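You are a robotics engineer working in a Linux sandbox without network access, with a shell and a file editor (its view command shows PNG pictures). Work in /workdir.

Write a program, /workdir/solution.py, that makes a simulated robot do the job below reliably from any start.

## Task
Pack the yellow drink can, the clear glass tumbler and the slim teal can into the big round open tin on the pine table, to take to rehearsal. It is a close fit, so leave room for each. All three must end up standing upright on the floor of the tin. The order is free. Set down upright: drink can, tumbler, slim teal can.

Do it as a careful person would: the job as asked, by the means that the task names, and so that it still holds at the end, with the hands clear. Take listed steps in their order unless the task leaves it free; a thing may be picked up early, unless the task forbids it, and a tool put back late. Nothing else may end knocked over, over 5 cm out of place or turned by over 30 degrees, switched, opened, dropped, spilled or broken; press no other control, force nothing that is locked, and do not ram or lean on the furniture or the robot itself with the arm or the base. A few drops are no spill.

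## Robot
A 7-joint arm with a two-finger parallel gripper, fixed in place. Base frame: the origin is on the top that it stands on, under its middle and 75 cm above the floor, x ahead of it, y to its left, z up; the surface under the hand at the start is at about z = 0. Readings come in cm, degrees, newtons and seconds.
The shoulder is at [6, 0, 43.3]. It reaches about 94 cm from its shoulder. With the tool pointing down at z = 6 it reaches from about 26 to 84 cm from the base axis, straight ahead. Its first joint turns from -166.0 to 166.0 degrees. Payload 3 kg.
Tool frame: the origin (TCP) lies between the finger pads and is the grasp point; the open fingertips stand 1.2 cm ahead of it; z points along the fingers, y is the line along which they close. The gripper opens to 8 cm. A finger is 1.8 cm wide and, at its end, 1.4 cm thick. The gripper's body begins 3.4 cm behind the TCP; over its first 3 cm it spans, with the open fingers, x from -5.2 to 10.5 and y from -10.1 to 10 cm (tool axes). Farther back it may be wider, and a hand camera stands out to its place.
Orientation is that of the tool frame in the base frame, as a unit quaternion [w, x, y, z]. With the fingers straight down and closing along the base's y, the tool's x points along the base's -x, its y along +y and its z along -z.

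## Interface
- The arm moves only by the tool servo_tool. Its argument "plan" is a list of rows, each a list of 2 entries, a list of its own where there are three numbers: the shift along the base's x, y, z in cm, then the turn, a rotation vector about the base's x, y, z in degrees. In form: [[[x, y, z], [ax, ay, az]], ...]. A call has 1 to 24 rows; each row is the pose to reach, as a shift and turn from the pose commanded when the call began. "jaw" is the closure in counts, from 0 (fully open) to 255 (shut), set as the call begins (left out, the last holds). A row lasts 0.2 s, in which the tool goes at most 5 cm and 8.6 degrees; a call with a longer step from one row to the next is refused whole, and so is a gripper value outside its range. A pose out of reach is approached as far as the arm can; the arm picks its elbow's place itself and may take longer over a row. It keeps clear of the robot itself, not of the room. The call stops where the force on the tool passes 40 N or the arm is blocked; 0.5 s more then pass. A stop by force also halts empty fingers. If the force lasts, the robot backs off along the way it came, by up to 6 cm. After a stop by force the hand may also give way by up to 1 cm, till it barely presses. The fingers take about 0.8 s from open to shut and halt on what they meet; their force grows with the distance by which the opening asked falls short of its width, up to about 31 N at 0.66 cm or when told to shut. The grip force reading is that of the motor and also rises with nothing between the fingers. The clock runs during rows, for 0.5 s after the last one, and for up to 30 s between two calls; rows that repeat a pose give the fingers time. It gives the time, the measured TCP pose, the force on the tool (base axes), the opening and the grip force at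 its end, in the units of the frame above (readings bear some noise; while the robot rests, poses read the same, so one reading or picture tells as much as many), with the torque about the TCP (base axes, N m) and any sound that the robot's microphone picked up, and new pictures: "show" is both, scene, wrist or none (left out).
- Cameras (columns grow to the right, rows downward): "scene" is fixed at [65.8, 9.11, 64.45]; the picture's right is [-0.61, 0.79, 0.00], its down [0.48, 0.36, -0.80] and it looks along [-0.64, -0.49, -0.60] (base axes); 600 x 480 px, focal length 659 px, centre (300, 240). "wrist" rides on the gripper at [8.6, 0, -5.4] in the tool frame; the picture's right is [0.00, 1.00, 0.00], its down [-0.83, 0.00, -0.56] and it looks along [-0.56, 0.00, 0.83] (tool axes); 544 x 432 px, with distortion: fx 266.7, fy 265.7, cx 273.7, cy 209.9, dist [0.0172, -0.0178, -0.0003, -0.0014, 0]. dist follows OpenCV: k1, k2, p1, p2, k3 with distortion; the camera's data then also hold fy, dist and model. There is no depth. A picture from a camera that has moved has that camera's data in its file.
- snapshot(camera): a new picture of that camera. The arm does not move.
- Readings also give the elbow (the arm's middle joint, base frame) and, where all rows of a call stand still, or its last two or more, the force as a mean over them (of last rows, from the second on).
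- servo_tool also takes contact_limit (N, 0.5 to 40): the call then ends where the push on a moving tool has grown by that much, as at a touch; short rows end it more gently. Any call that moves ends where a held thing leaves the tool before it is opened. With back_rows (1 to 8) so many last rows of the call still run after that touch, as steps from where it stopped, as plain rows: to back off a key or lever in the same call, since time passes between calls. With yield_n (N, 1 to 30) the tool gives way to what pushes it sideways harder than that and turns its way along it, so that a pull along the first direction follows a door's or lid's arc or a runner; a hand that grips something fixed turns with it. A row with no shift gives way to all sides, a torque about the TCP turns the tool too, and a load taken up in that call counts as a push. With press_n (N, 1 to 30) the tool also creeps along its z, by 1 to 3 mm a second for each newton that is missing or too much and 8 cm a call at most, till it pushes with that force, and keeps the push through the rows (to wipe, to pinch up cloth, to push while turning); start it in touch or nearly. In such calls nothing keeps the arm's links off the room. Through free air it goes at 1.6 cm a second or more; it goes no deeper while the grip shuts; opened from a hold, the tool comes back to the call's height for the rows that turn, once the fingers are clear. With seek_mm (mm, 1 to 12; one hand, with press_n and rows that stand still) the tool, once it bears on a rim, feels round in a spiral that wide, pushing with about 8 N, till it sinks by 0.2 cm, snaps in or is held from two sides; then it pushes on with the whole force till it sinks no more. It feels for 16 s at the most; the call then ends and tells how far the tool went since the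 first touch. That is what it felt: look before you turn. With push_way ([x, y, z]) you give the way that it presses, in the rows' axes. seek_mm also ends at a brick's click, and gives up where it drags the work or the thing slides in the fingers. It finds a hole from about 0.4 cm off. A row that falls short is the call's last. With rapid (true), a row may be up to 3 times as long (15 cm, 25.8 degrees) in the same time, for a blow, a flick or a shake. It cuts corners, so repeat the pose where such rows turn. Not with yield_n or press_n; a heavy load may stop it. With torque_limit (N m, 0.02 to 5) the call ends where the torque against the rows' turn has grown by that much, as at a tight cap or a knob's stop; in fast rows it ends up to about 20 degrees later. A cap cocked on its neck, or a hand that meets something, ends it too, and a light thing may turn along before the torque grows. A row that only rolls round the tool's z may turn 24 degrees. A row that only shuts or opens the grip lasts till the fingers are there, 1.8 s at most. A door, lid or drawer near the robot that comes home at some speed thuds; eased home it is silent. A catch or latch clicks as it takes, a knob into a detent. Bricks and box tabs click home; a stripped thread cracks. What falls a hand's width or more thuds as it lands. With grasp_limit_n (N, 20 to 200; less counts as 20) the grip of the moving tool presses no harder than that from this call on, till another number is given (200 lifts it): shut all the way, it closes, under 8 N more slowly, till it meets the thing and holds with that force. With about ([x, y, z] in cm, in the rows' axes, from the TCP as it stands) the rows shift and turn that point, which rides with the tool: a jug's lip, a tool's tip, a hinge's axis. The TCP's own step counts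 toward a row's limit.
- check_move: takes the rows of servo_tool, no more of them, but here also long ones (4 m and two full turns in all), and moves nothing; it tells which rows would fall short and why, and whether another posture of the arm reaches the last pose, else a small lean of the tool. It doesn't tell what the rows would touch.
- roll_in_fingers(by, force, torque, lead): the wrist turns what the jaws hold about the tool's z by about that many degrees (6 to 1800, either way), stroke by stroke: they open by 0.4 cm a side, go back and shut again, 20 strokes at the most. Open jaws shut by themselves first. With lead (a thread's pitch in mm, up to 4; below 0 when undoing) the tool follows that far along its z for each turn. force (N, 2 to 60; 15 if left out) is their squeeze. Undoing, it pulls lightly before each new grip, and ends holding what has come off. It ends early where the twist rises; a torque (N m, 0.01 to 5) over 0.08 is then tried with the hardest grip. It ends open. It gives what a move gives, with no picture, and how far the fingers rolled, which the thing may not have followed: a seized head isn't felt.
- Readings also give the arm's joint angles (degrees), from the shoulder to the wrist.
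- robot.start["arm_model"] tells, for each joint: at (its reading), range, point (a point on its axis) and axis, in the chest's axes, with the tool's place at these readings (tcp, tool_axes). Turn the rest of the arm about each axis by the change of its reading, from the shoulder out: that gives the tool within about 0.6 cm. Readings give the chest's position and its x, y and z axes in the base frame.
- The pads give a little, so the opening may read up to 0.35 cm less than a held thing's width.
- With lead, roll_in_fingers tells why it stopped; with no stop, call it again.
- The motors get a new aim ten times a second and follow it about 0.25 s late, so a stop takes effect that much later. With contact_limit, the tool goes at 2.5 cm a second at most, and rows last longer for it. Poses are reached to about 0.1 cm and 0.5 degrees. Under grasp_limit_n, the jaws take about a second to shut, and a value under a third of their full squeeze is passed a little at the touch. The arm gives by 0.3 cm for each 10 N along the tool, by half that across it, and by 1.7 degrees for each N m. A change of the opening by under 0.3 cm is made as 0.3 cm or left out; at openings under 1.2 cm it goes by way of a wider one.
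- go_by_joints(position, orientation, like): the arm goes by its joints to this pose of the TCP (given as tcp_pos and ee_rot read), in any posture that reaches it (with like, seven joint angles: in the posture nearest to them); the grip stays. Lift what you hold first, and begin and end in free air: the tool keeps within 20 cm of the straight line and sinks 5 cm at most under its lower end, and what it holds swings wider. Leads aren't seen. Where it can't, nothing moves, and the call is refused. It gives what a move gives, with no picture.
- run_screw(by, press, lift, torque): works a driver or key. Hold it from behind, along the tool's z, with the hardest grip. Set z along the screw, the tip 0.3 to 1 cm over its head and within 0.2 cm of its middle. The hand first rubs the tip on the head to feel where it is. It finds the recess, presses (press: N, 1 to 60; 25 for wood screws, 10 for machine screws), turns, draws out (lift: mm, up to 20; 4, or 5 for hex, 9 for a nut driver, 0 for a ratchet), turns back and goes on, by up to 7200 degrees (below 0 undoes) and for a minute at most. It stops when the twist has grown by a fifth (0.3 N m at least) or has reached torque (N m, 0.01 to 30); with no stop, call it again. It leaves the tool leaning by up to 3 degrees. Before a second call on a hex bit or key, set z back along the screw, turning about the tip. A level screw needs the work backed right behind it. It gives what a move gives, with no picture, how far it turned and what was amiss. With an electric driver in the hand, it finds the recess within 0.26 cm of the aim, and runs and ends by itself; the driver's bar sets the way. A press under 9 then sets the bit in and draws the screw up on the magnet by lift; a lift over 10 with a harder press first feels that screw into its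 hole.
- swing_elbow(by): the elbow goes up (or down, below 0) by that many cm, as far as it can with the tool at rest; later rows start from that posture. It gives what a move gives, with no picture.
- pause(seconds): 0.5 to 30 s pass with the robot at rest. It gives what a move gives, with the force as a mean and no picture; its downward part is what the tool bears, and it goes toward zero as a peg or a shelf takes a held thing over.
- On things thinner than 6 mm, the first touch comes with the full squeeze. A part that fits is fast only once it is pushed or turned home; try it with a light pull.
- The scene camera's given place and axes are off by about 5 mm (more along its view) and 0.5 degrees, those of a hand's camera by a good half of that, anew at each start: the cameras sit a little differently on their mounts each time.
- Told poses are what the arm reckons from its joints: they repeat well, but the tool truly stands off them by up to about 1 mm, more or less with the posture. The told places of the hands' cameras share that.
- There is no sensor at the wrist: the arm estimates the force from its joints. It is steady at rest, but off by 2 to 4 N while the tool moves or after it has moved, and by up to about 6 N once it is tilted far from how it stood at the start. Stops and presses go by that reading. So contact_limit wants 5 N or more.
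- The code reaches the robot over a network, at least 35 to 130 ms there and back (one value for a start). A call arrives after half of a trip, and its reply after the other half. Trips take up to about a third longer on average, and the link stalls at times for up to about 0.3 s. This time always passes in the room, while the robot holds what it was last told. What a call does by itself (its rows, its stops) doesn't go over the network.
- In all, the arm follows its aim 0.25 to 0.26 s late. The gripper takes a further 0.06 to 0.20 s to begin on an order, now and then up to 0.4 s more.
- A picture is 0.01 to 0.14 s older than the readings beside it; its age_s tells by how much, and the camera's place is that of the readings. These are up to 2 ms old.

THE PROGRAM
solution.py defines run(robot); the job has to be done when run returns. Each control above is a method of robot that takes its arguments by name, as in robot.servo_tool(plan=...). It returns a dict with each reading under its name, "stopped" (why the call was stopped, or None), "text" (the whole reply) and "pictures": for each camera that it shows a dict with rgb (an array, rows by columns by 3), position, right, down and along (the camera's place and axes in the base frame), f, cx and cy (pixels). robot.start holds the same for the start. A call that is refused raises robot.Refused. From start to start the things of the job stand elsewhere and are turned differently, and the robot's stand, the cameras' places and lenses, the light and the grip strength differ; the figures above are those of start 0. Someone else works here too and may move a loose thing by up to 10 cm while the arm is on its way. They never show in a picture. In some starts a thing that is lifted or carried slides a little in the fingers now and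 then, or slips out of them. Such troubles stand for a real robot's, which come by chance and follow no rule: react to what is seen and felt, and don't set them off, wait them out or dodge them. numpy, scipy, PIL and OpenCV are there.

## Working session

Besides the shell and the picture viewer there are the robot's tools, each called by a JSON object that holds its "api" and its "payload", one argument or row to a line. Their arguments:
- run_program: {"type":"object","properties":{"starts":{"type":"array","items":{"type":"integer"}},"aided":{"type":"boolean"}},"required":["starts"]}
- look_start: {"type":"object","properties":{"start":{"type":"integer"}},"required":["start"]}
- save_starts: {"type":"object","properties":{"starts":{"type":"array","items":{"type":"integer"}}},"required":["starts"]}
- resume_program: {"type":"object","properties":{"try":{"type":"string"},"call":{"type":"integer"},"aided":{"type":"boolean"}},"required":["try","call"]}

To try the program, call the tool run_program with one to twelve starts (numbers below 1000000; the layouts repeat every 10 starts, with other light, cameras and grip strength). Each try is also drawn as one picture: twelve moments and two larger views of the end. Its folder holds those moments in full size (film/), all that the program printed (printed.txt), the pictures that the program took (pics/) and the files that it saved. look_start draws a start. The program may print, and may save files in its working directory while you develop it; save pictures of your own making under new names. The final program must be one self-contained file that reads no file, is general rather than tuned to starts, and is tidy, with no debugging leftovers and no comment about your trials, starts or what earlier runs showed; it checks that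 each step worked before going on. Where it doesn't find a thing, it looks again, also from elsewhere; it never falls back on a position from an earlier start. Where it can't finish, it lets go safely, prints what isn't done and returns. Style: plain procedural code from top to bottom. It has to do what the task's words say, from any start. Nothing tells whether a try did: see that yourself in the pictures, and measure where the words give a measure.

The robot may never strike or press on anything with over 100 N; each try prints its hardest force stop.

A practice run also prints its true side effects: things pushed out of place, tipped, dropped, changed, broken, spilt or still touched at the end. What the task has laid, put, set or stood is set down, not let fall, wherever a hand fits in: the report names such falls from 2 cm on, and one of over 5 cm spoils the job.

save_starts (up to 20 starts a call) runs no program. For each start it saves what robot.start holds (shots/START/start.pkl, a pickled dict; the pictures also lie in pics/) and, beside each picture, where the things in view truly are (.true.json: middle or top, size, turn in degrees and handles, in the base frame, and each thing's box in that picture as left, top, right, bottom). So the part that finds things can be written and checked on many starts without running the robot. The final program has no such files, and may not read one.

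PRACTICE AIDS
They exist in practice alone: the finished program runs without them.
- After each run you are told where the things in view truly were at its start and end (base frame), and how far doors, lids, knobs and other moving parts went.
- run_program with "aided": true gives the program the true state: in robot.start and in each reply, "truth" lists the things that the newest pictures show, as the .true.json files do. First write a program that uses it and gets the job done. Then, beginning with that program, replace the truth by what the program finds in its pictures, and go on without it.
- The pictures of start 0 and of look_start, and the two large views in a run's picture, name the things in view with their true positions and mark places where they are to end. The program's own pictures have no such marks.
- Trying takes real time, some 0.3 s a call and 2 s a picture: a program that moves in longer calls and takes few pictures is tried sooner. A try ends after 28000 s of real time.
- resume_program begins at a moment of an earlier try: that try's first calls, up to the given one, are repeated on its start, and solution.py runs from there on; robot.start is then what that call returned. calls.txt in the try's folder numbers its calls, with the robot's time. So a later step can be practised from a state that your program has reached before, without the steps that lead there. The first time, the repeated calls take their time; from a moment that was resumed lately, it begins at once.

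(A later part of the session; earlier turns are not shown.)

View /tmp/m_scene_0.png

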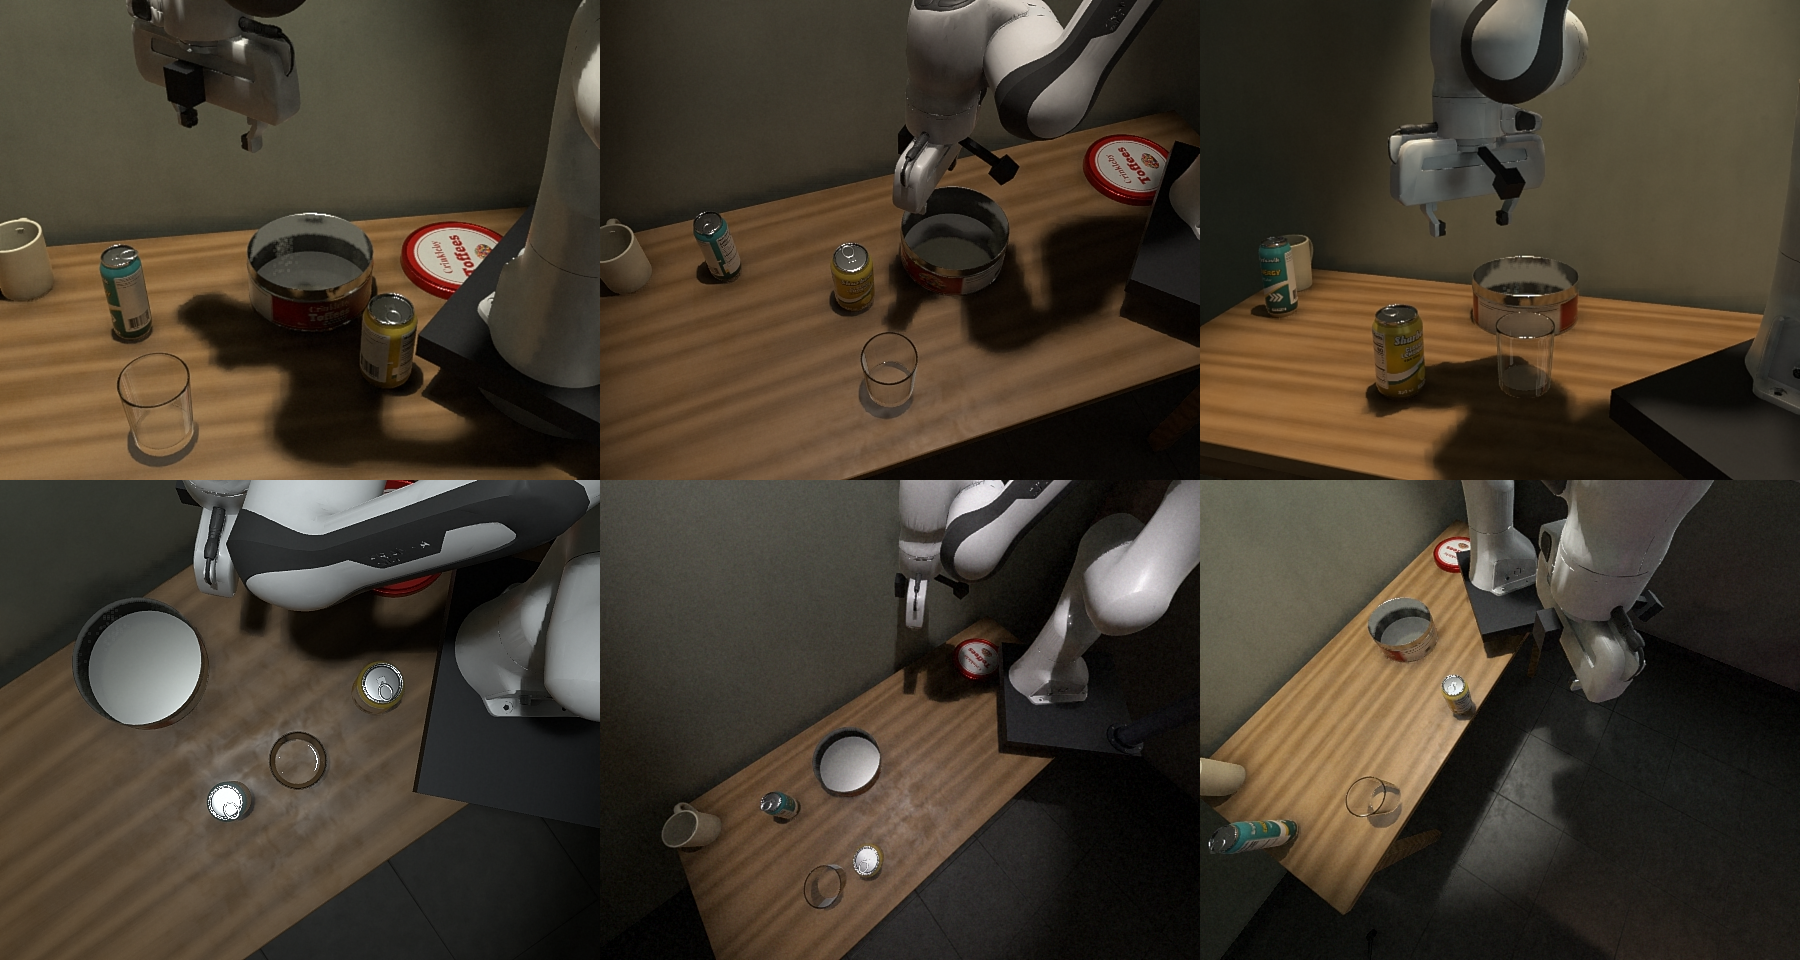

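View /tmp/m_scene_1.png

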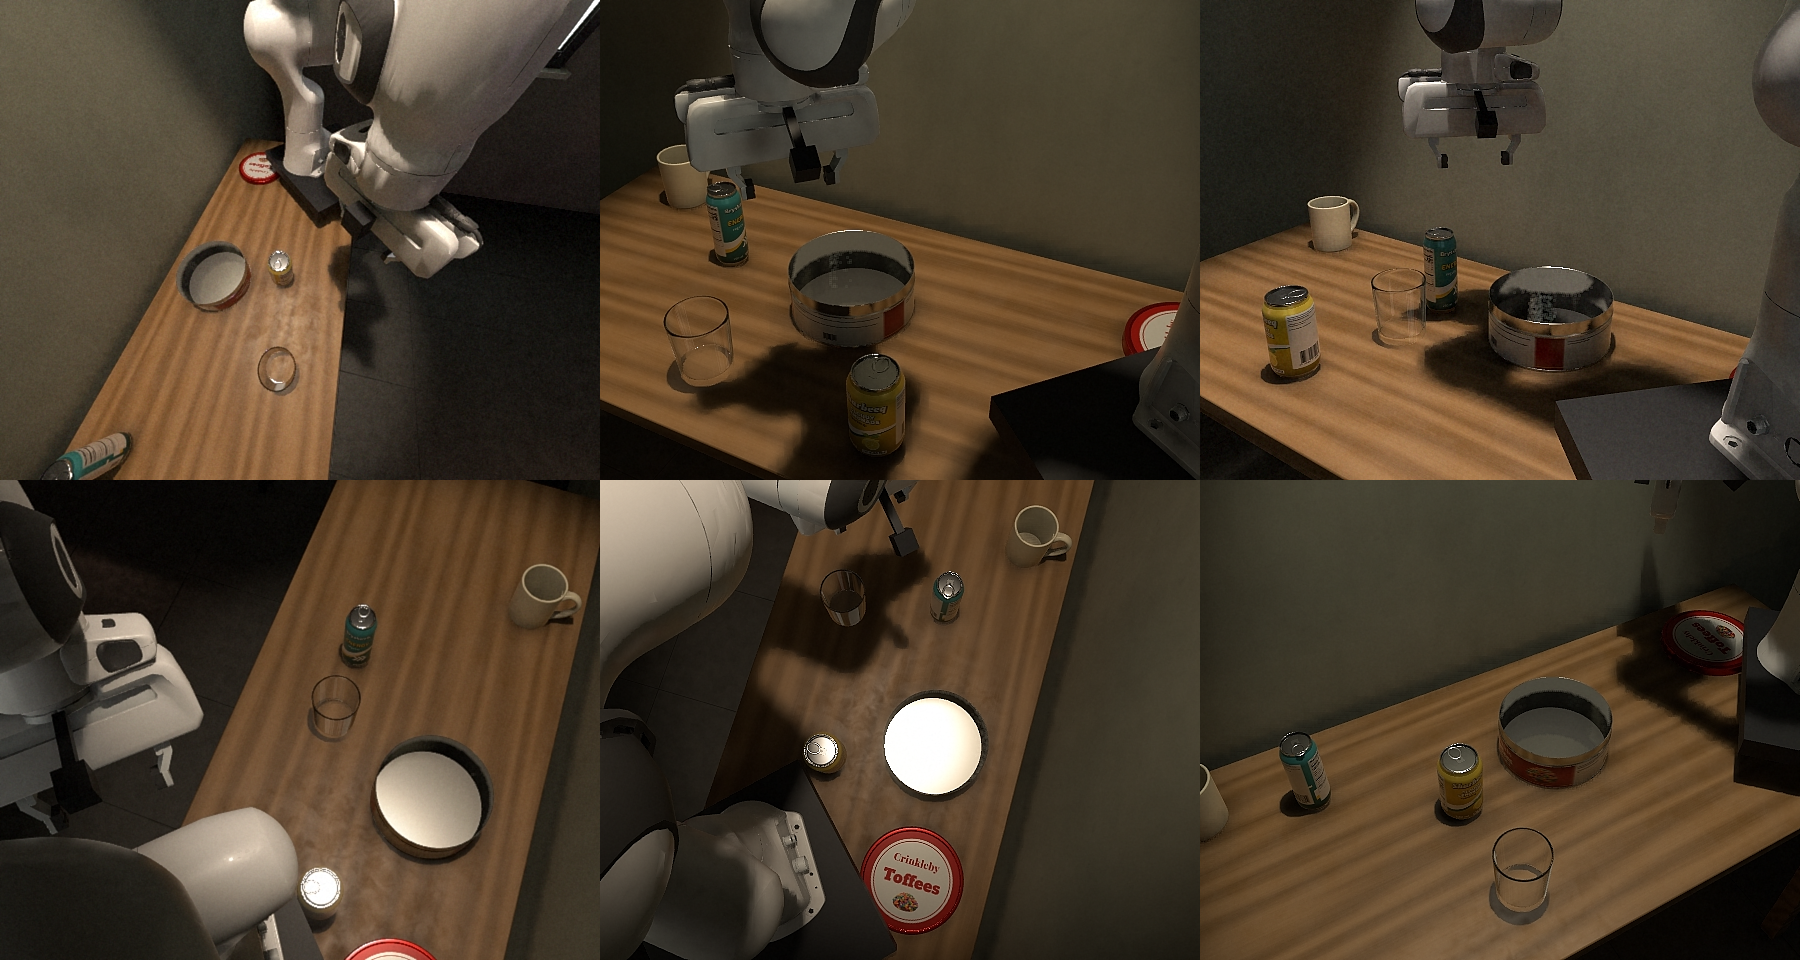

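View /tmp/m_wrist_0.png

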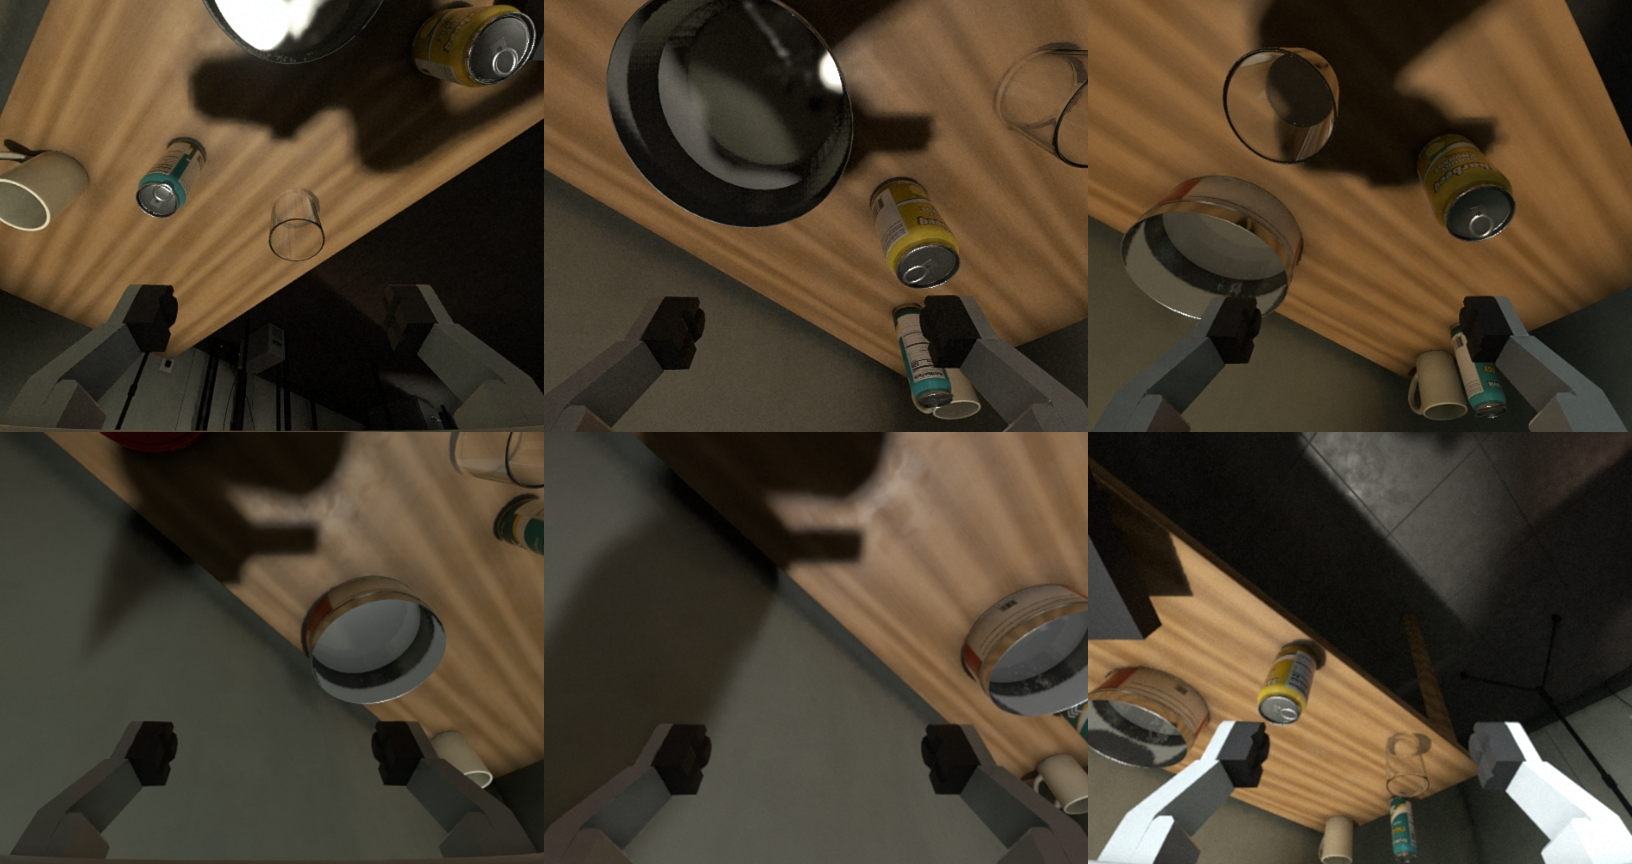

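View /tmp/m_scene_2.png

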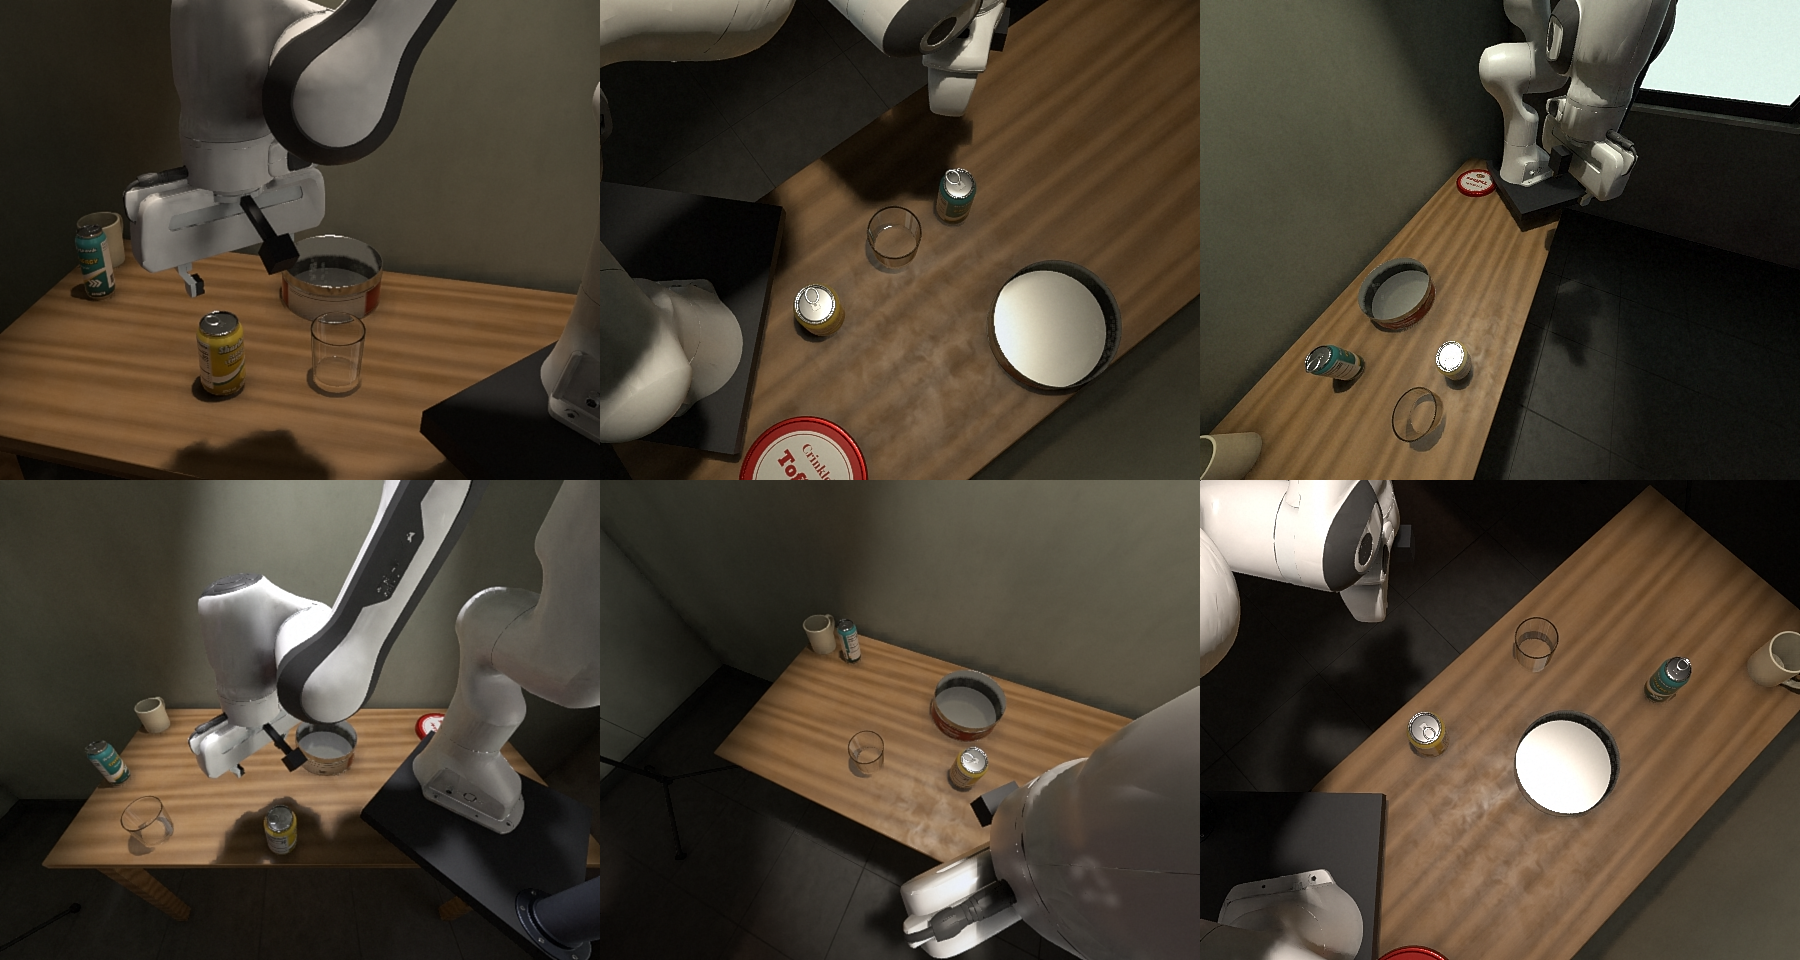

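```bash
mkdir -p /workdir/dev; cd /workdir/dev; cat > util.py <<'EOF'
import pickle,json,cv2,numpy as np
def load(i):
    s=pickle.load(open(f'/workdir/shots/{i}/start.pkl','rb'))
    t={}
    for c in ('scene','wrist'):
        for th in json.load(open(f'/workdir/shots/{i}/pics/000_{c}.true.json'))['things']:
            t[th['name']]=th
    if 'tin of toffees' not in t and 'cookie tin' in t:
        t['tin of toffees']={'centre':t['cookie tin']['top']}
    return s,t
def project(cam,P):
    d=np.asarray(P,float)-cam['position']
    z=d@np.asarray(cam['along']); zz=np.maximum(z,1e-3)
    x=d@np.asarray(cam['right'])/zz; y=d@np.asarray(cam['down'])/zz
    if cam.get('dist') is not None:
        k1,k2,p1,p2,k3=cam['dist']
        r2=np.minimum(x*x+y*y,2.2); g=1+r2*(k1+r2*(k2+r2*k3))
        x,y=x*g+2*p1*x*y+p2*(r2+2*x*x), y*g+p1*(r2+2*y*y)+2*p2*x*y
    return cam['cx']+cam['f']*x, cam['cy']+cam.get('fy',cam['f'])*y, z
def backproject(cam,u,v,z):
    d=np.asarray(cam['along'])+np.asarray(cam['right'])*(u-cam['cx'])/cam['f']+np.asarray(cam['down'])*(v-cam['cy'])/cam.get('fy',cam['f'])
    return cam['position']+d*(z-cam['position'][2])/d[2]
def rect(cam,z,x0=-40,x1=110,y0=-100,y1=100,res=0.4):
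    X,Y=np.meshgrid(np.arange(x0,x1,res),np.arange(y1,y0,-res))
    u,v,d=project(cam,np.stack([X,Y,X*0+z],-1))
    u[d<1]=-9
    return cv2.remap(cam['rgb'],u.astype('f4'),v.astype('f4'),cv2.INTER_LINEAR)
EOF
python3 -c "
from util import *
ims=[]
for i in [4,5,15,16,10,9,17,1]:
    s,t=load(i)
    im=rect(s['pictures']['scene'],0)[...,::-1].copy()
    im=(255*(im/255.)**0.7).astype('u1')
    for x in range(-40,110,20):
        cv2.line(im,(int((x+40)/.4),0),(int((x+40)/.4),500),(255,255,0) if x==0 else (90,90,90),1)
    for y in range(-100,100,20):
        cv2.line(im,(0,int((100-y)/.4)),(400,int((100-y)/.4)),(255,255,0) if y==0 else (90,90,90),1)
    ims.append(im)
cv2.imwrite('/tmp/a.png',np.vstack([np.hstack(ims[:4]),np.hstack(ims[4:])]))
"
cd /workdir; python3 -c "
import pickle
for i in range(20):
    s=pickle.load(open(f'shots/{i}/start.pkl','rb'))
    w=s['pictures']['wrist']; c=s['pictures']['scene']
    print(i,{k:v for k,v in w.items() if k in('f','fy','cx','cy','dist')},w['rgb'].shape,{k:v for k,v in c.items() if k in('f','fy','cx','cy','dist')},c['rgb'].shape)
"
```

```text
0 {'f': 266.7, 'cx': 273.7, 'cy': 209.9, 'fy': 265.7, 'dist': array([ 0.0172, -0.0178, -0.0003, -0.0014,  0.    ])} (432, 544, 3) {'f': 659.4, 'cx': 300.0, 'cy': 240.0} (480, 600, 3)
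1 {'f': 266.7, 'cx': 273.7, 'cy': 209.9, 'fy': 265.7, 'dist': array([ 0.0172, -0.0178, -0.0003, -0.0014,  0.    ])} (432, 544, 3) {'f': 568.2, 'cx': 300.0, 'cy': 240.0} (480, 600, 3)
2 {'f': 266.7, 'cx': 273.7, 'cy': 209.9, 'fy': 265.7, 'dist': array([ 0.0172, -0.0178, -0.0003, -0.0014,  0.    ])} (432, 544, 3) {'f': 578.8, 'cx': 300.0, 'cy': 240.0} (480, 600, 3)
3 {'f': 266.7, 'cx': 273.7, 'cy': 209.9, 'fy': 265.7, 'dist': array([ 0.0172, -0.0178, -0.0003, -0.0014,  0.    ])} (432, 544, 3) {'f': 659.4, 'cx': 300.0, 'cy': 240.0} (480, 600, 3)
4 {'f': 266.7, 'cx': 273.7, 'cy': 209.9, 'fy': 265.7, 'dist': array([ 0.0172, -0.0178, -0.0003, -0.0014,  0.    ])} (432, 544, 3) {'f': 255.8, 'cx': 300.0, 'cy': 240.0} (480, 600, 3)
5 {'f': 266.7, 'cx': 273.7, 'cy': 209.9, 'fy': 265.7, 'dist': array([ 0.0172, -0.0178, -0.0003, -0.0014,  0.    ])} (432, 544, 3) {'f': 225.0, 'cx': 300.0, 'cy': 240.0} (480, 600, 3)
6 {'f': 266.7, 'cx': 273.7, 'cy': 209.9, 'fy': 265.7, 'dist': array([ 0.0172, -0.0178, -0.0003, -0.0014,  0.    ])} (432, 544, 3) {'f': 201.1, 'cx': 300.0, 'cy': 240.0} (480, 600, 3)
7 {'f': 266.7, 'cx': 273.7, 'cy': 209.9, 'fy': 265.7, 'dist': array([ 0.0172, -0.0178, -0.0003, -0.0014,  0.    ])} (432, 544, 3) {'f': 659.4, 'cx': 300.0, 'cy': 240.0} (480, 600, 3)
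8 {'f': 266.7, 'cx': 273.7, 'cy': 209.9, 'fy': 265.7, 'dist': array([ 0.0172, -0.0178, -0.0003, -0.0014,  0.    ])} (432, 544, 3) {'f': 602.4, 'cx': 300.0, 'cy': 240.0} (480, 600, 3)
9 {'f': 266.7, 'cx': 273.7, 'cy': 209.9, 'fy': 265.7, 'dist': array([ 0.0172, -0.0178, -0.0003, -0.0014,  0.    ])} (432, 544, 3) {'f': 647.5, 'cx': 300.0, 'cy': 240.0} (480, 600, 3)
10 {'f': 266.7, 'cx': 273.7, 'cy': 209.9, 'fy': 265.7, 'dist': array([ 0.0172, -0.0178, -0.0003, -0.0014,  0.    ])} (432, 544, 3) {'f': 521.8, 'cx': 300.0, 'cy': 240.0} (480, 600, 3)
11 {'f': 266.7, 'cx': 273.7, 'cy': 209.9, 'fy': 265.7, 'dist': array([ 0.0172, -0.0178, -0.0003, -0.0014,  0.    ])} (432, 544, 3) {'f': 621.3, 'cx': 300.0, 'cy': 240.0} (480, 600, 3)
12 {'f': 266.7, 'cx': 273.7, 'cy': 209.9, 'fy': 265.7, 'dist': array([ 0.0172, -0.0178, -0.0003, -0.0014,  0.    ])} (432, 544, 3) {'f': 555.9, 'cx': 300.0, 'cy': 240.0} (480, 600, 3)
13 {'f': 266.7, 'cx': 273.7, 'cy': 209.9, 'fy': 265.7, 'dist': array([ 0.0172, -0.0178, -0.0003, -0.0014,  0.    ])} (432, 544, 3) {'f': 659.4, 'cx': 300.0, 'cy': 240.0} (480, 600, 3)
14 {'f': 266.7, 'cx': 273.7, 'cy': 209.9, 'fy': 265.7, 'dist': array([ 0.0172, -0.0178, -0.0003, -0.0014,  0.    ])} (432, 544, 3) {'f': 210.5, 'cx': 300.0, 'cy': 240.0} (480, 600, 3)
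15 {'f': 266.7, 'cx': 273.7, 'cy': 209.9, 'fy': 265.7, 'dist': array([ 0.0172, -0.0178, -0.0003, -0.0014,  0.    ])} (432, 544, 3) {'f': 244.9, 'cx': 300.0, 'cy': 240.0} (480, 600, 3)
16 {'f': 266.7, 'cx': 273.7, 'cy': 209.9, 'fy': 265.7, 'dist': array([ 0.0172, -0.0178, -0.0003, -0.0014,  0.    ])} (432, 544, 3) {'f': 241.2, 'cx': 300.0, 'cy': 240.0} (480, 600, 3)
17 {'f': 266.7, 'cx': 273.7, 'cy': 209.9, 'fy': 265.7, 'dist': array([ 0.0172, -0.0178, -0.0003, -0.0014,  0.    ])} (432, 544, 3) {'f': 524.6, 'cx': 300.0, 'cy': 240.0} (480, 600, 3)
18 {'f': 266.7, 'cx': 273.7, 'cy': 209.9, 'fy': 265.7, 'dist': array([ 0.0172, -0.0178, -0.0003, -0.0014,  0.    ])} (432, 544, 3) {'f': 298.7, 'cx': 300.0, 'cy': 240.0} (480, 600, 3)
19 {'f': 266.7, 'cx': 273.7, 'cy': 209.9, 'fy': 265.7, 'dist': array([ 0.0172, -0.0178, -0.0003, -0.0014,  0.    ])} (432, 544, 3) {'f': 659.4, 'cx': 300.0, 'cy': 240.0} (480, 600, 3)
```

View /tmp/a.png

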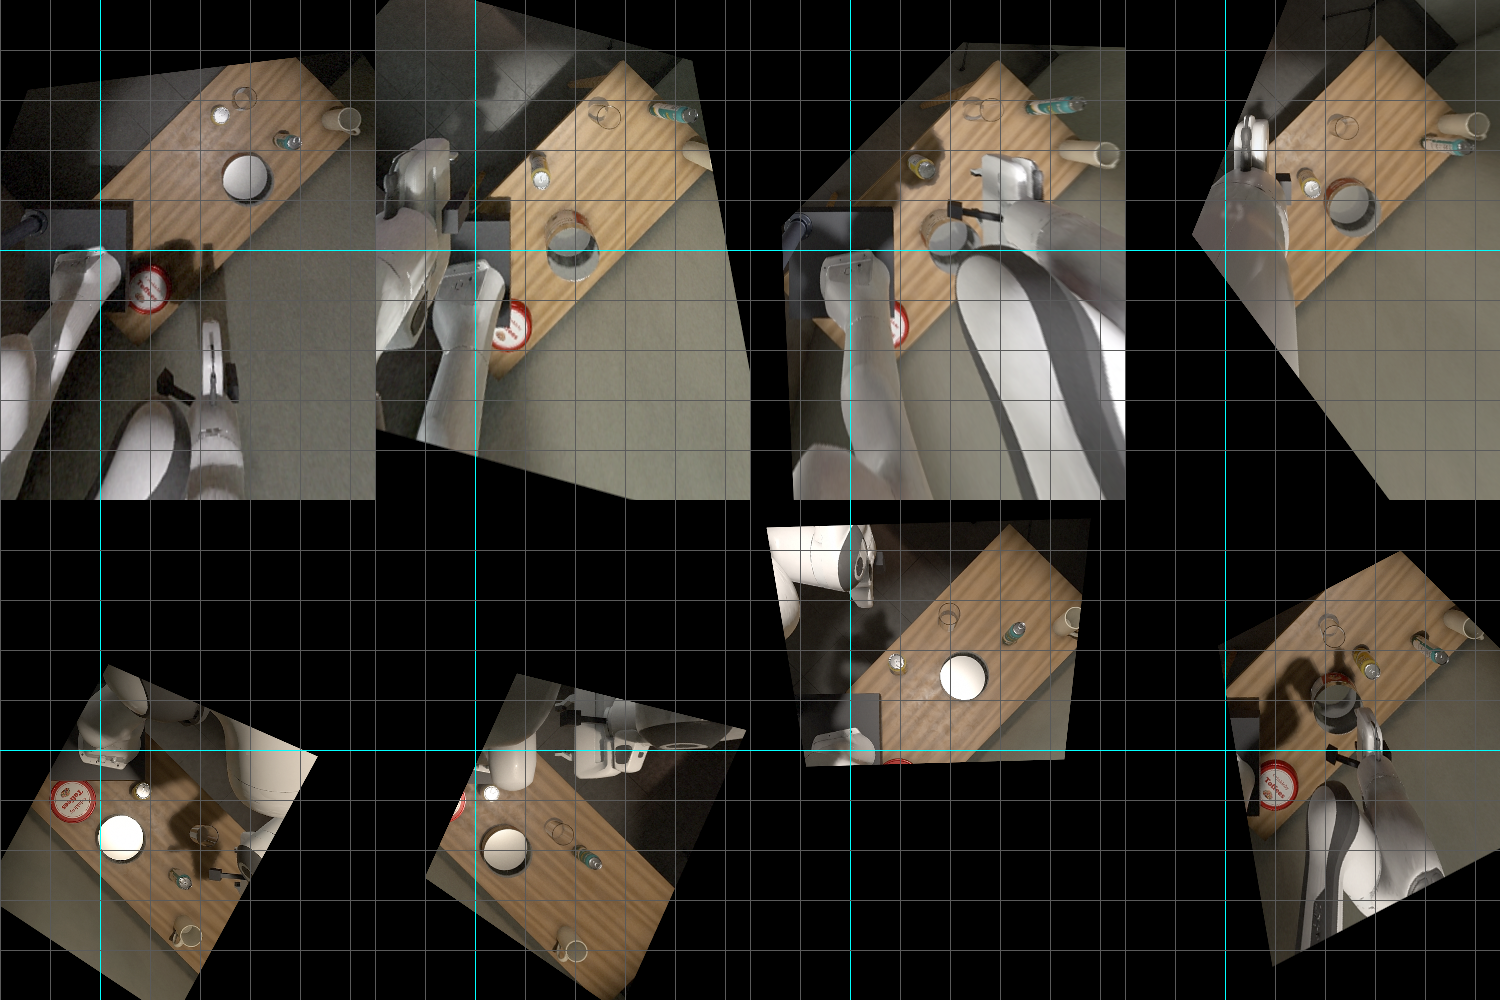

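```bash
cd /workdir/dev; python3 -c "
from util import *
ims=[]
for i in [4,3,13,17,10,15,0,19]:
    s,t=load(i)
    im=rect(s['pictures']['scene'],10,-30,30,-30,35,0.15)[...,::-1].copy()
    im=(255*(im/255.)**0.5).astype('u1')
    for x in range(-30,30,10):
        cv2.line(im,(int((x+30)/.15),0),(int((x+30)/.15),500),(255,255,0) if x==0 else (0,160,0),1)
    for y in range(-30,35,10):
        cv2.line(im,(0,int((35-y)/.15)),(400,int((35-y)/.15)),(255,255,0) if y==0 else (0,160,0),1)
    ims.append(im)
cv2.imwrite('/tmp/a.png',np.vstack([np.hstack(ims[:4]),np.hstack(ims[4:])]))
"
```

```text
(no output)
```

View /tmp/a.png

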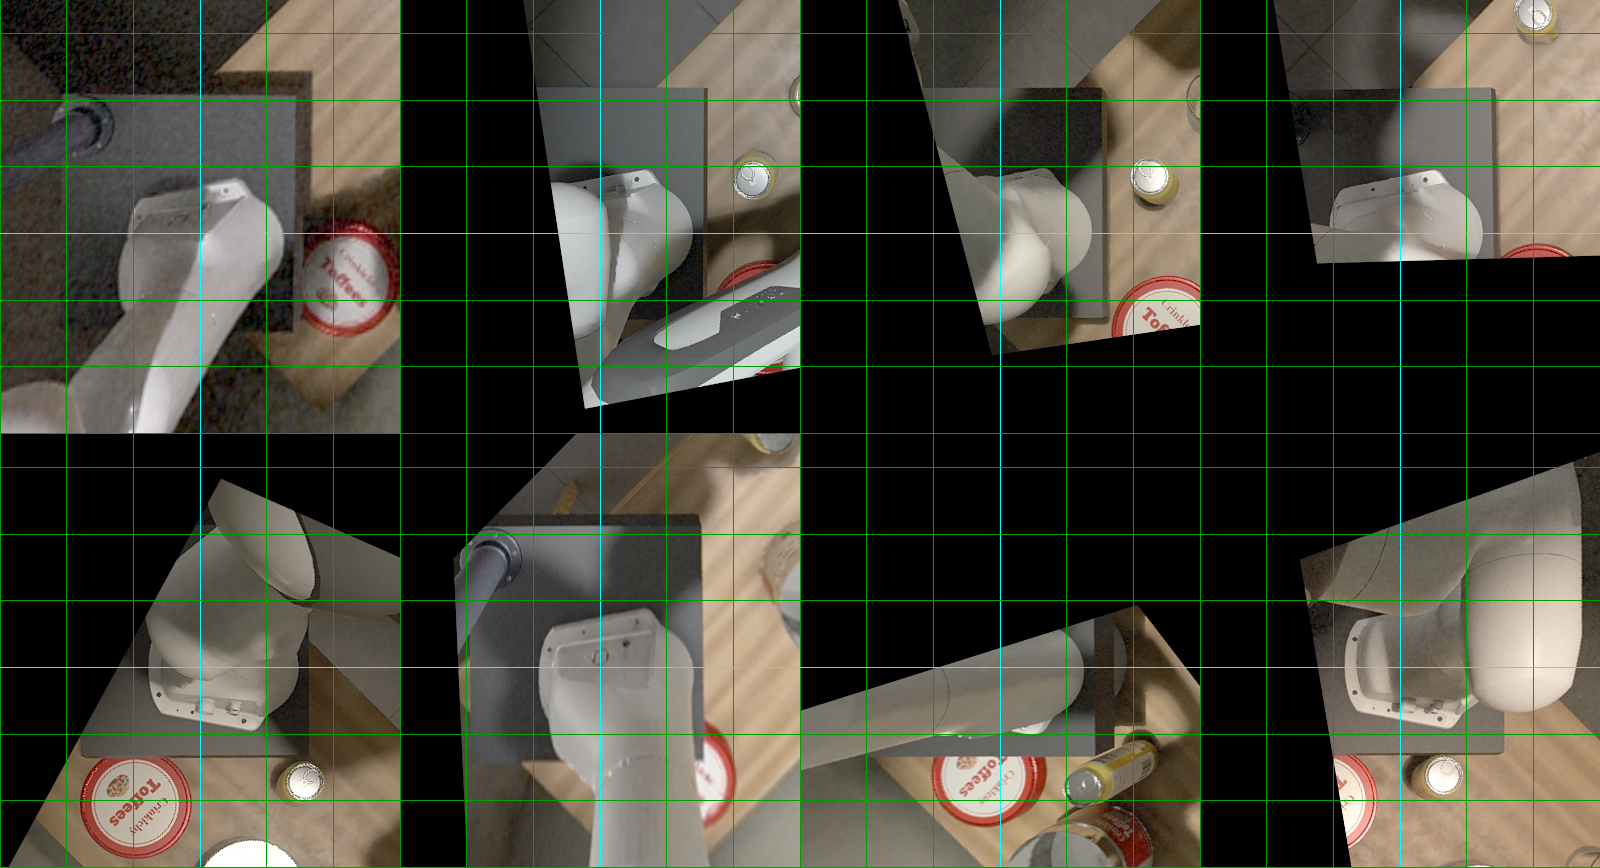

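```bash
cd /workdir; cat > solution.py <<'EOF'
import numpy as np, pickle, os
from scipy.spatial.transform import Rotation as Rot
def rot(r):
    w,x,y,z=r['ee_rot']; return Rot.from_quat([x,y,z,w]).as_matrix()
DOWN=np.diag([-1.,1,-1])
def tool(yaw,lean=0):
    return Rot.from_euler('z',yaw,degrees=True).as_matrix()@DOWN@Rot.from_euler('y',lean,degrees=True).as_matrix()
def row(r,p,R):
    return [list(map(float,np.array(p)-r['tcp_pos'])),list(map(float,Rot.from_matrix(R@rot(r).T).as_rotvec(degrees=True)))]
def run(robot):
    r=robot.start
    print(os.getcwd(), os.listdir('.'))
    print(r['truth'])
    T={t['name']:t for t in r['truth']}
    print([m for m in dir(robot) if not m.startswith('_')])
    first=True
    for name in ('drink can','slim can'):
        c=np.array(T[name]['centre']); h=T[name]['size'][2]
        az=np.degrees(np.arctan2(c[1],c[0]-6)); rad=np.hypot(c[1],c[0]-6)
        if 25<rad<75: continue
        print(name,c,az,rad)
        mid=np.array([6+40*np.cos(np.radians(az)),40*np.sin(np.radians(az)),30])
        for flip in (0,180):
            for lean in (0,10,20,30,40,50):
                s=(1 if rad<30 else -1)*(1 if flip==0 else -1)
                R=tool(az+flip,s*lean)
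                plan=[row(r,mid,tool(az)),row(r,mid,tool(az+flip/2)),row(r,mid,tool(az+flip)),row(r,[c[0],c[1],h+10],R),row(r,[c[0],c[1],h-2],R)]
                o=robot.check_move(plan=plan)
                if first: print(o); first=False
                print(flip,lean,R[:,2].round(2),o['text'])
EOF
```

```text
(no output)
```

{"api": "run_program", "payload": {
  "starts": [9,6],
  "aided": true
}}

```text
start 9: the program ran to its end; ended at 1 s after 12 calls; force stops 0; side effects: none; picture: runs/002_start9/film.png
truly, at the start (base frame, cm): drink can middle [5.4, -16.5, 5.8], turned -27.0 degrees; cookie tin top [11.9, -39.2, 0.4], turned -25.0 degrees; tumbler middle [31.7, -31.9, 4.6], turned 140.0 degrees; slim can middle [41.3, -41.0, 6.7], turned -130.0 degrees
truly, at the end (base frame, cm): drink can middle [5.4, -16.5, 5.8], turned -27.0 degrees; cookie tin top [11.9, -39.2, 0.4], turned -25.0 degrees; tumbler middle [31.7, -31.9, 4.6], turned 140.0 degrees; slim can middle [41.3, -41.0, 6.7], turned -130.0 degrees
.8], 'size': [6.6, 6.6, 11.5], 'yaw': -27.0, 'tilt': 0, 'foot_top_z': [0.0, 11.5]}, {'name': 'cookie tin', 'top': [11.9, -39.2, 0.4], 'size': [13.2, 13.2], 'yaw': -25.0}, {'name': 'tumbler', 'centre': [31.7, -31.9, 4.6], 'size': [8.0, 7.8, 9.2], 'yaw': 140.0, 'tilt': 0, 'foot_top_z': [0.0, 9.2]}, {'name': 'slim can', 'centre': [41.3, -41.0, 6.7], 'size': [5.3, 5.3, 13.4], 'yaw': -130.0, 'tilt': 0, 'foot_top_z': [0.0, 13.4]}], 'pictures': {}}
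0 0 [ 0.  0. -1.] would fall short: row 4, 5 (row 4: the arm would meet the robot's body; short by 16.9 cm and 0.0 degrees; no clear posture reaches the last pose from here; it does with the tool turned by [22.0, 20.0, 0.0] degrees about the base axes)
0 10 [ 0.01  0.17 -0.98] would fall short: row 4, 5 (row 4: the arm would meet the robot's body; short by 15.0 cm and 6.0 degrees; no clear posture reaches the last pose from here; it does with the tool turned by [11.0, 10.0, 2.0] degrees about the base axes)
0 20 [ 0.01  0.34 -0.94] would fall short: row 4, 5 (row 4: the arm would meet the robot's body; short by 12.2 cm and 11.0 degrees; another posture of the arm reaches the last pose)
0 30 [ 0.02  0.5  -0.87] would fall short: row 4, 5 (row 4: the arm would meet the robot's body; short by 2.0 cm and 2.0 degrees; another posture of the arm reaches the last pose)
0 40 [ 0.02  0.64 -0.77] would fall short: row 5 (row 5: the arm would meet the robot's body; short by 8.7 cm and 0.0 degrees; another posture of the arm reaches the last pose)
0 50 [ 0.03  0.77 -0.64] every row is in reach
180 0 [ 0.  0. -1.] would fall short: row 4, 5 (row 4: the arm would meet the robot's body; short by 16.2 cm and 0.0 degrees; another posture of the arm reaches the last pose)
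180 10 [ 0.01  0.17 -0.98] would fall short: row 4, 5 (row 4: the arm would meet the robot's body; short by 14.5 cm and 6.0 degrees; another posture of the arm reaches the last pose)
180 20 [ 0.01  0.34 -0.94] would fall short: row 4, 5 (row 4: the arm would meet the robot's body; short by 12.2 cm and 11.0 degrees; another posture of the arm reaches the last pose)
180 30 [ 0.02  0.5  -0.87] would fall short: row 4, 5 (row 4: the arm would meet the robot's body; short by 8.0 cm and 11.0 degrees; another posture of the arm reaches the last pose)
180 40 [ 0.02  0.64 -0.77] would fall short: row 5 (row 5: the arm would meet the robot's body; short by 11.6 cm and 0.0 degrees; another posture of the arm reaches the last pose)
180 50 [ 0.03  0.77 -0.64] every row is in reach

start 6: the program ran to its end; ended at 1 s after 12 calls; force stops 0; side effects: none; picture: runs/002_start6/film.png
truly, at the start (base frame, cm): drink can middle [32.9, 29.6, 5.8], turned -45.0 degrees; cookie tin top [48.9, 20.2, 0.4], turned -133.0 degrees; tumbler middle [45.0, 49.3, 4.6], turned -45.0 degrees; slim can middle [80.2, 43.4, 6.7], turned 59.0 degrees
truly, at the end (base frame, cm): drink can middle [32.9, 29.6, 5.8], turned -45.0 degrees; cookie tin top [48.9, 20.2, 0.4], turned -133.0 degrees; tumbler middle [45.0, 49.3, 4.6], turned -45.0 degrees; slim can middle [80.2, 43.4, 6.7], turned 59.0 degrees
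3 cm and 0.0 degrees; no clear posture reaches the last pose from here)', 'would fall short': 'row 4, 5 (row 4: the arm is stretched; short by 5.3 cm and 0.0 degrees; no clear posture reaches the last pose from here)', 'truth': [{'name': 'drink can', 'centre': [32.9, 29.6, 5.8], 'size': [6.6, 6.6, 11.5], 'yaw': -45.0, 'tilt': 0, 'foot_top_z': [0.0, 11.5]}, {'name': 'cookie tin', 'top': [48.9, 20.2, 0.4], 'size': [13.2, 13.2], 'yaw': -133.0}, {'name': 'tumbler', 'centre': [45.0, 49.3, 4.6], 'size': [8.0, 7.8, 9.2], 'yaw': -45.0, 'tilt': 0, 'foot_top_z': [0.0, 9.2]}, {'name': 'slim can', 'centre': [80.2, 43.4, 6.7], 'size': [5.3, 5.3, 13.4], 'yaw': 59.0, 'tilt': 0, 'foot_top_z': [0.0, 13.4]}], 'pictures': {}}
0 0 [ 0.  0. -1.] would fall short: row 4, 5 (row 4: the arm is stretched; short by 5.3 cm and 0.0 degrees; no clear posture reaches the last pose from here)
0 10 [ 0.15  0.09 -0.98] would fall short: row 4, 5 (row 4: the arm is stretched; short by 1.9 cm and 0.0 degrees; no clear posture reaches the last pose from here)
0 20 [ 0.3   0.17 -0.94] would fall short: row 5 (row 5: the arm is stretched; short by 1.0 cm and 0.0 degrees; no clear posture reaches the last pose from here)
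0 30 [ 0.43  0.25 -0.87] every row is in reach
0 40 [ 0.55  0.32 -0.77] every row is in reach
0 50 [ 0.66  0.39 -0.64] every row is in reach
180 0 [ 0.  0. -1.] would fall short: row 3, 4, 5 (row 3: joint 2, 7 at its end (1 is at the shoulder); short by 0.1 cm and 8.0 degrees; no clear posture reaches the last pose from here)
180 10 [ 0.15  0.09 -0.98] would fall short: row 3, 4, 5 (row 3: joint 2, 7 at its end (1 is at the shoulder); short by 0.1 cm and 8.0 degrees; no clear posture reaches the last pose from here)
180 20 [ 0.3   0.17 -0.94] would fall short: row 3, 4, 5 (row 3: joint 2, 7 at its end (1 is at the shoulder); short by 0.1 cm and 8.0 degrees; no clear posture reaches the last pose from here)
180 30 [ 0.43  0.25 -0.87] would fall short: row 3, 4, 5 (row 3: joint 2, 7 at its end (1 is at the shoulder); short by 0.1 cm and 8.0 degrees; another posture of the arm reaches the last pose)
180 40 [ 0.55  0.32 -0.77] would fall short: row 3, 4, 5 (row 3: joint 2, 7 at its end (1 is at the shoulder); short by 0.1 cm and 8.0 degrees; another posture of the arm reaches the last pose)
180 50 [ 0.66  0.39 -0.64] would fall short: row 3, 4, 5 (row 3: joint 2, 7 at its end (1 is at the shoulder); short by 0.1 cm and 8.0 degrees; another posture of the arm reaches the last pose)
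```

```bash
cd /workdir; cat > dev/head.py <<'EOF'
import numpy as np, pickle, os
from scipy.spatial.transform import Rotation as Rot
def rot(r):
    w,x,y,z=r['ee_rot']; return Rot.from_quat([x,y,z,w]).as_matrix()
DOWN=np.diag([-1.,1,-1])
def tool(yaw,lean=0,roll=0):
    return Rot.from_euler('z',yaw,degrees=True).as_matrix()@DOWN@Rot.from_euler('y',lean,degrees=True).as_matrix()@Rot.from_euler('x',roll,degrees=True).as_matrix()
S={}
LOG=[]
def brief(r,tag=''):
    print(tag,'t',r['time'],r['tcp_pos'],'F',r['force'],'T',r['wrist_torque'],'w',r['gripper_width'],r['grasp_force'],'q',r['joint angles'],r['stopped'] or '',r.get('sound',''))
def go(robot,p,R=None,step=4.,turn=8.,**kw):
    r=S['r']; R0=rot(r)
    if R is None: R=R0
    d=np.array(p,float)-r['tcp_pos']; w=Rot.from_matrix(R@R0.T).as_rotvec(degrees=True)
    n=int(max(1,np.ceil(np.linalg.norm(d)/step),np.ceil(np.linalg.norm(w)/turn)))
    while n>0:
        m=min(n,24)
        r=S['r']; R0=rot(r)
        d=np.array(p,float)-r['tcp_pos']; w=Rot.from_matrix(R@R0.T).as_rotvec(degrees=True)
        k=dict(kw)
        if n>m: k.pop('show',None)
        S['r']=robot.servo_tool(plan=[[(d*(i+1)/n).tolist(),(w*(i+1)/n).tolist()] for i in range(m)],**k)
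        n-=m
        if S['r']['stopped']: break
    LOG.append(S['r'])
    return S['r']
def jaw(robot,c,n=1,**kw):
    S['r']=robot.servo_tool(plan=[[[0,0,0],[0,0,0]]]*n,jaw=int(c),**kw); LOG.append(S['r']); return S['r']
def dump():
    pickle.dump(LOG,open('log.pkl','wb'))
EOF
cat dev/head.py > solution.py; cat >> solution.py <<'EOF'
def run(robot):
    r=S['r']=robot.start
    T={t['name']:t for t in r['truth']}
    cam=r['pictures']['scene']
    p=cam['position']+cam['along']*42+np.array([0,0,-9])
    az=np.degrees(np.arctan2(cam['along'][1],cam['along'][0]))+180
    for yaw in (-az*0+az-90,az-45,az):
        brief(go(robot,p,tool(yaw),show='scene'))
    c=np.array(T['tumbler']['centre']); tin=np.array(T['cookie tin']['top'])
    yaw=-45
    R=tool(yaw); y=R[:,1]
    g=np.array([c[0],c[1],7.7])+3.7*y
    brief(go(robot,g+[0,0,12],R,show='both'))
    brief(go(robot,g+[0,0,4],R,jaw=128,show='both'))
    brief(go(robot,g,R,step=1.5,contact_limit=8,show='both'))
    r=jaw(robot,255,show='both'); brief(r); print(r['text'])
    brief(go(robot,g+[0,0,12],R,step=2,show='both')); print([t for t in S['r']['truth'] if t['name']=='tumbler'])
    q=np.array([tin[0],tin[1],8.1])-0.2*y
    brief(go(robot,q+[0,0,12],R,step=3,show='both')); print([t for t in S['r']['truth'] if t['name']=='tumbler'])
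    brief(go(robot,q+[0,0,1.5],R,step=2,contact_limit=8,show='both'))
    r=go(robot,q-[0,0,1],R,step=.3,contact_limit=5,show='both'); brief(r); print(r['text']); print([t for t in S['r']['truth'] if t['name']=='tumbler'])
    brief(jaw(robot,170,show='both'))
    brief(go(robot,q+[0,0,12],R,step=2,show='both'))
    dump()
EOF
```

```text
(no output)
```

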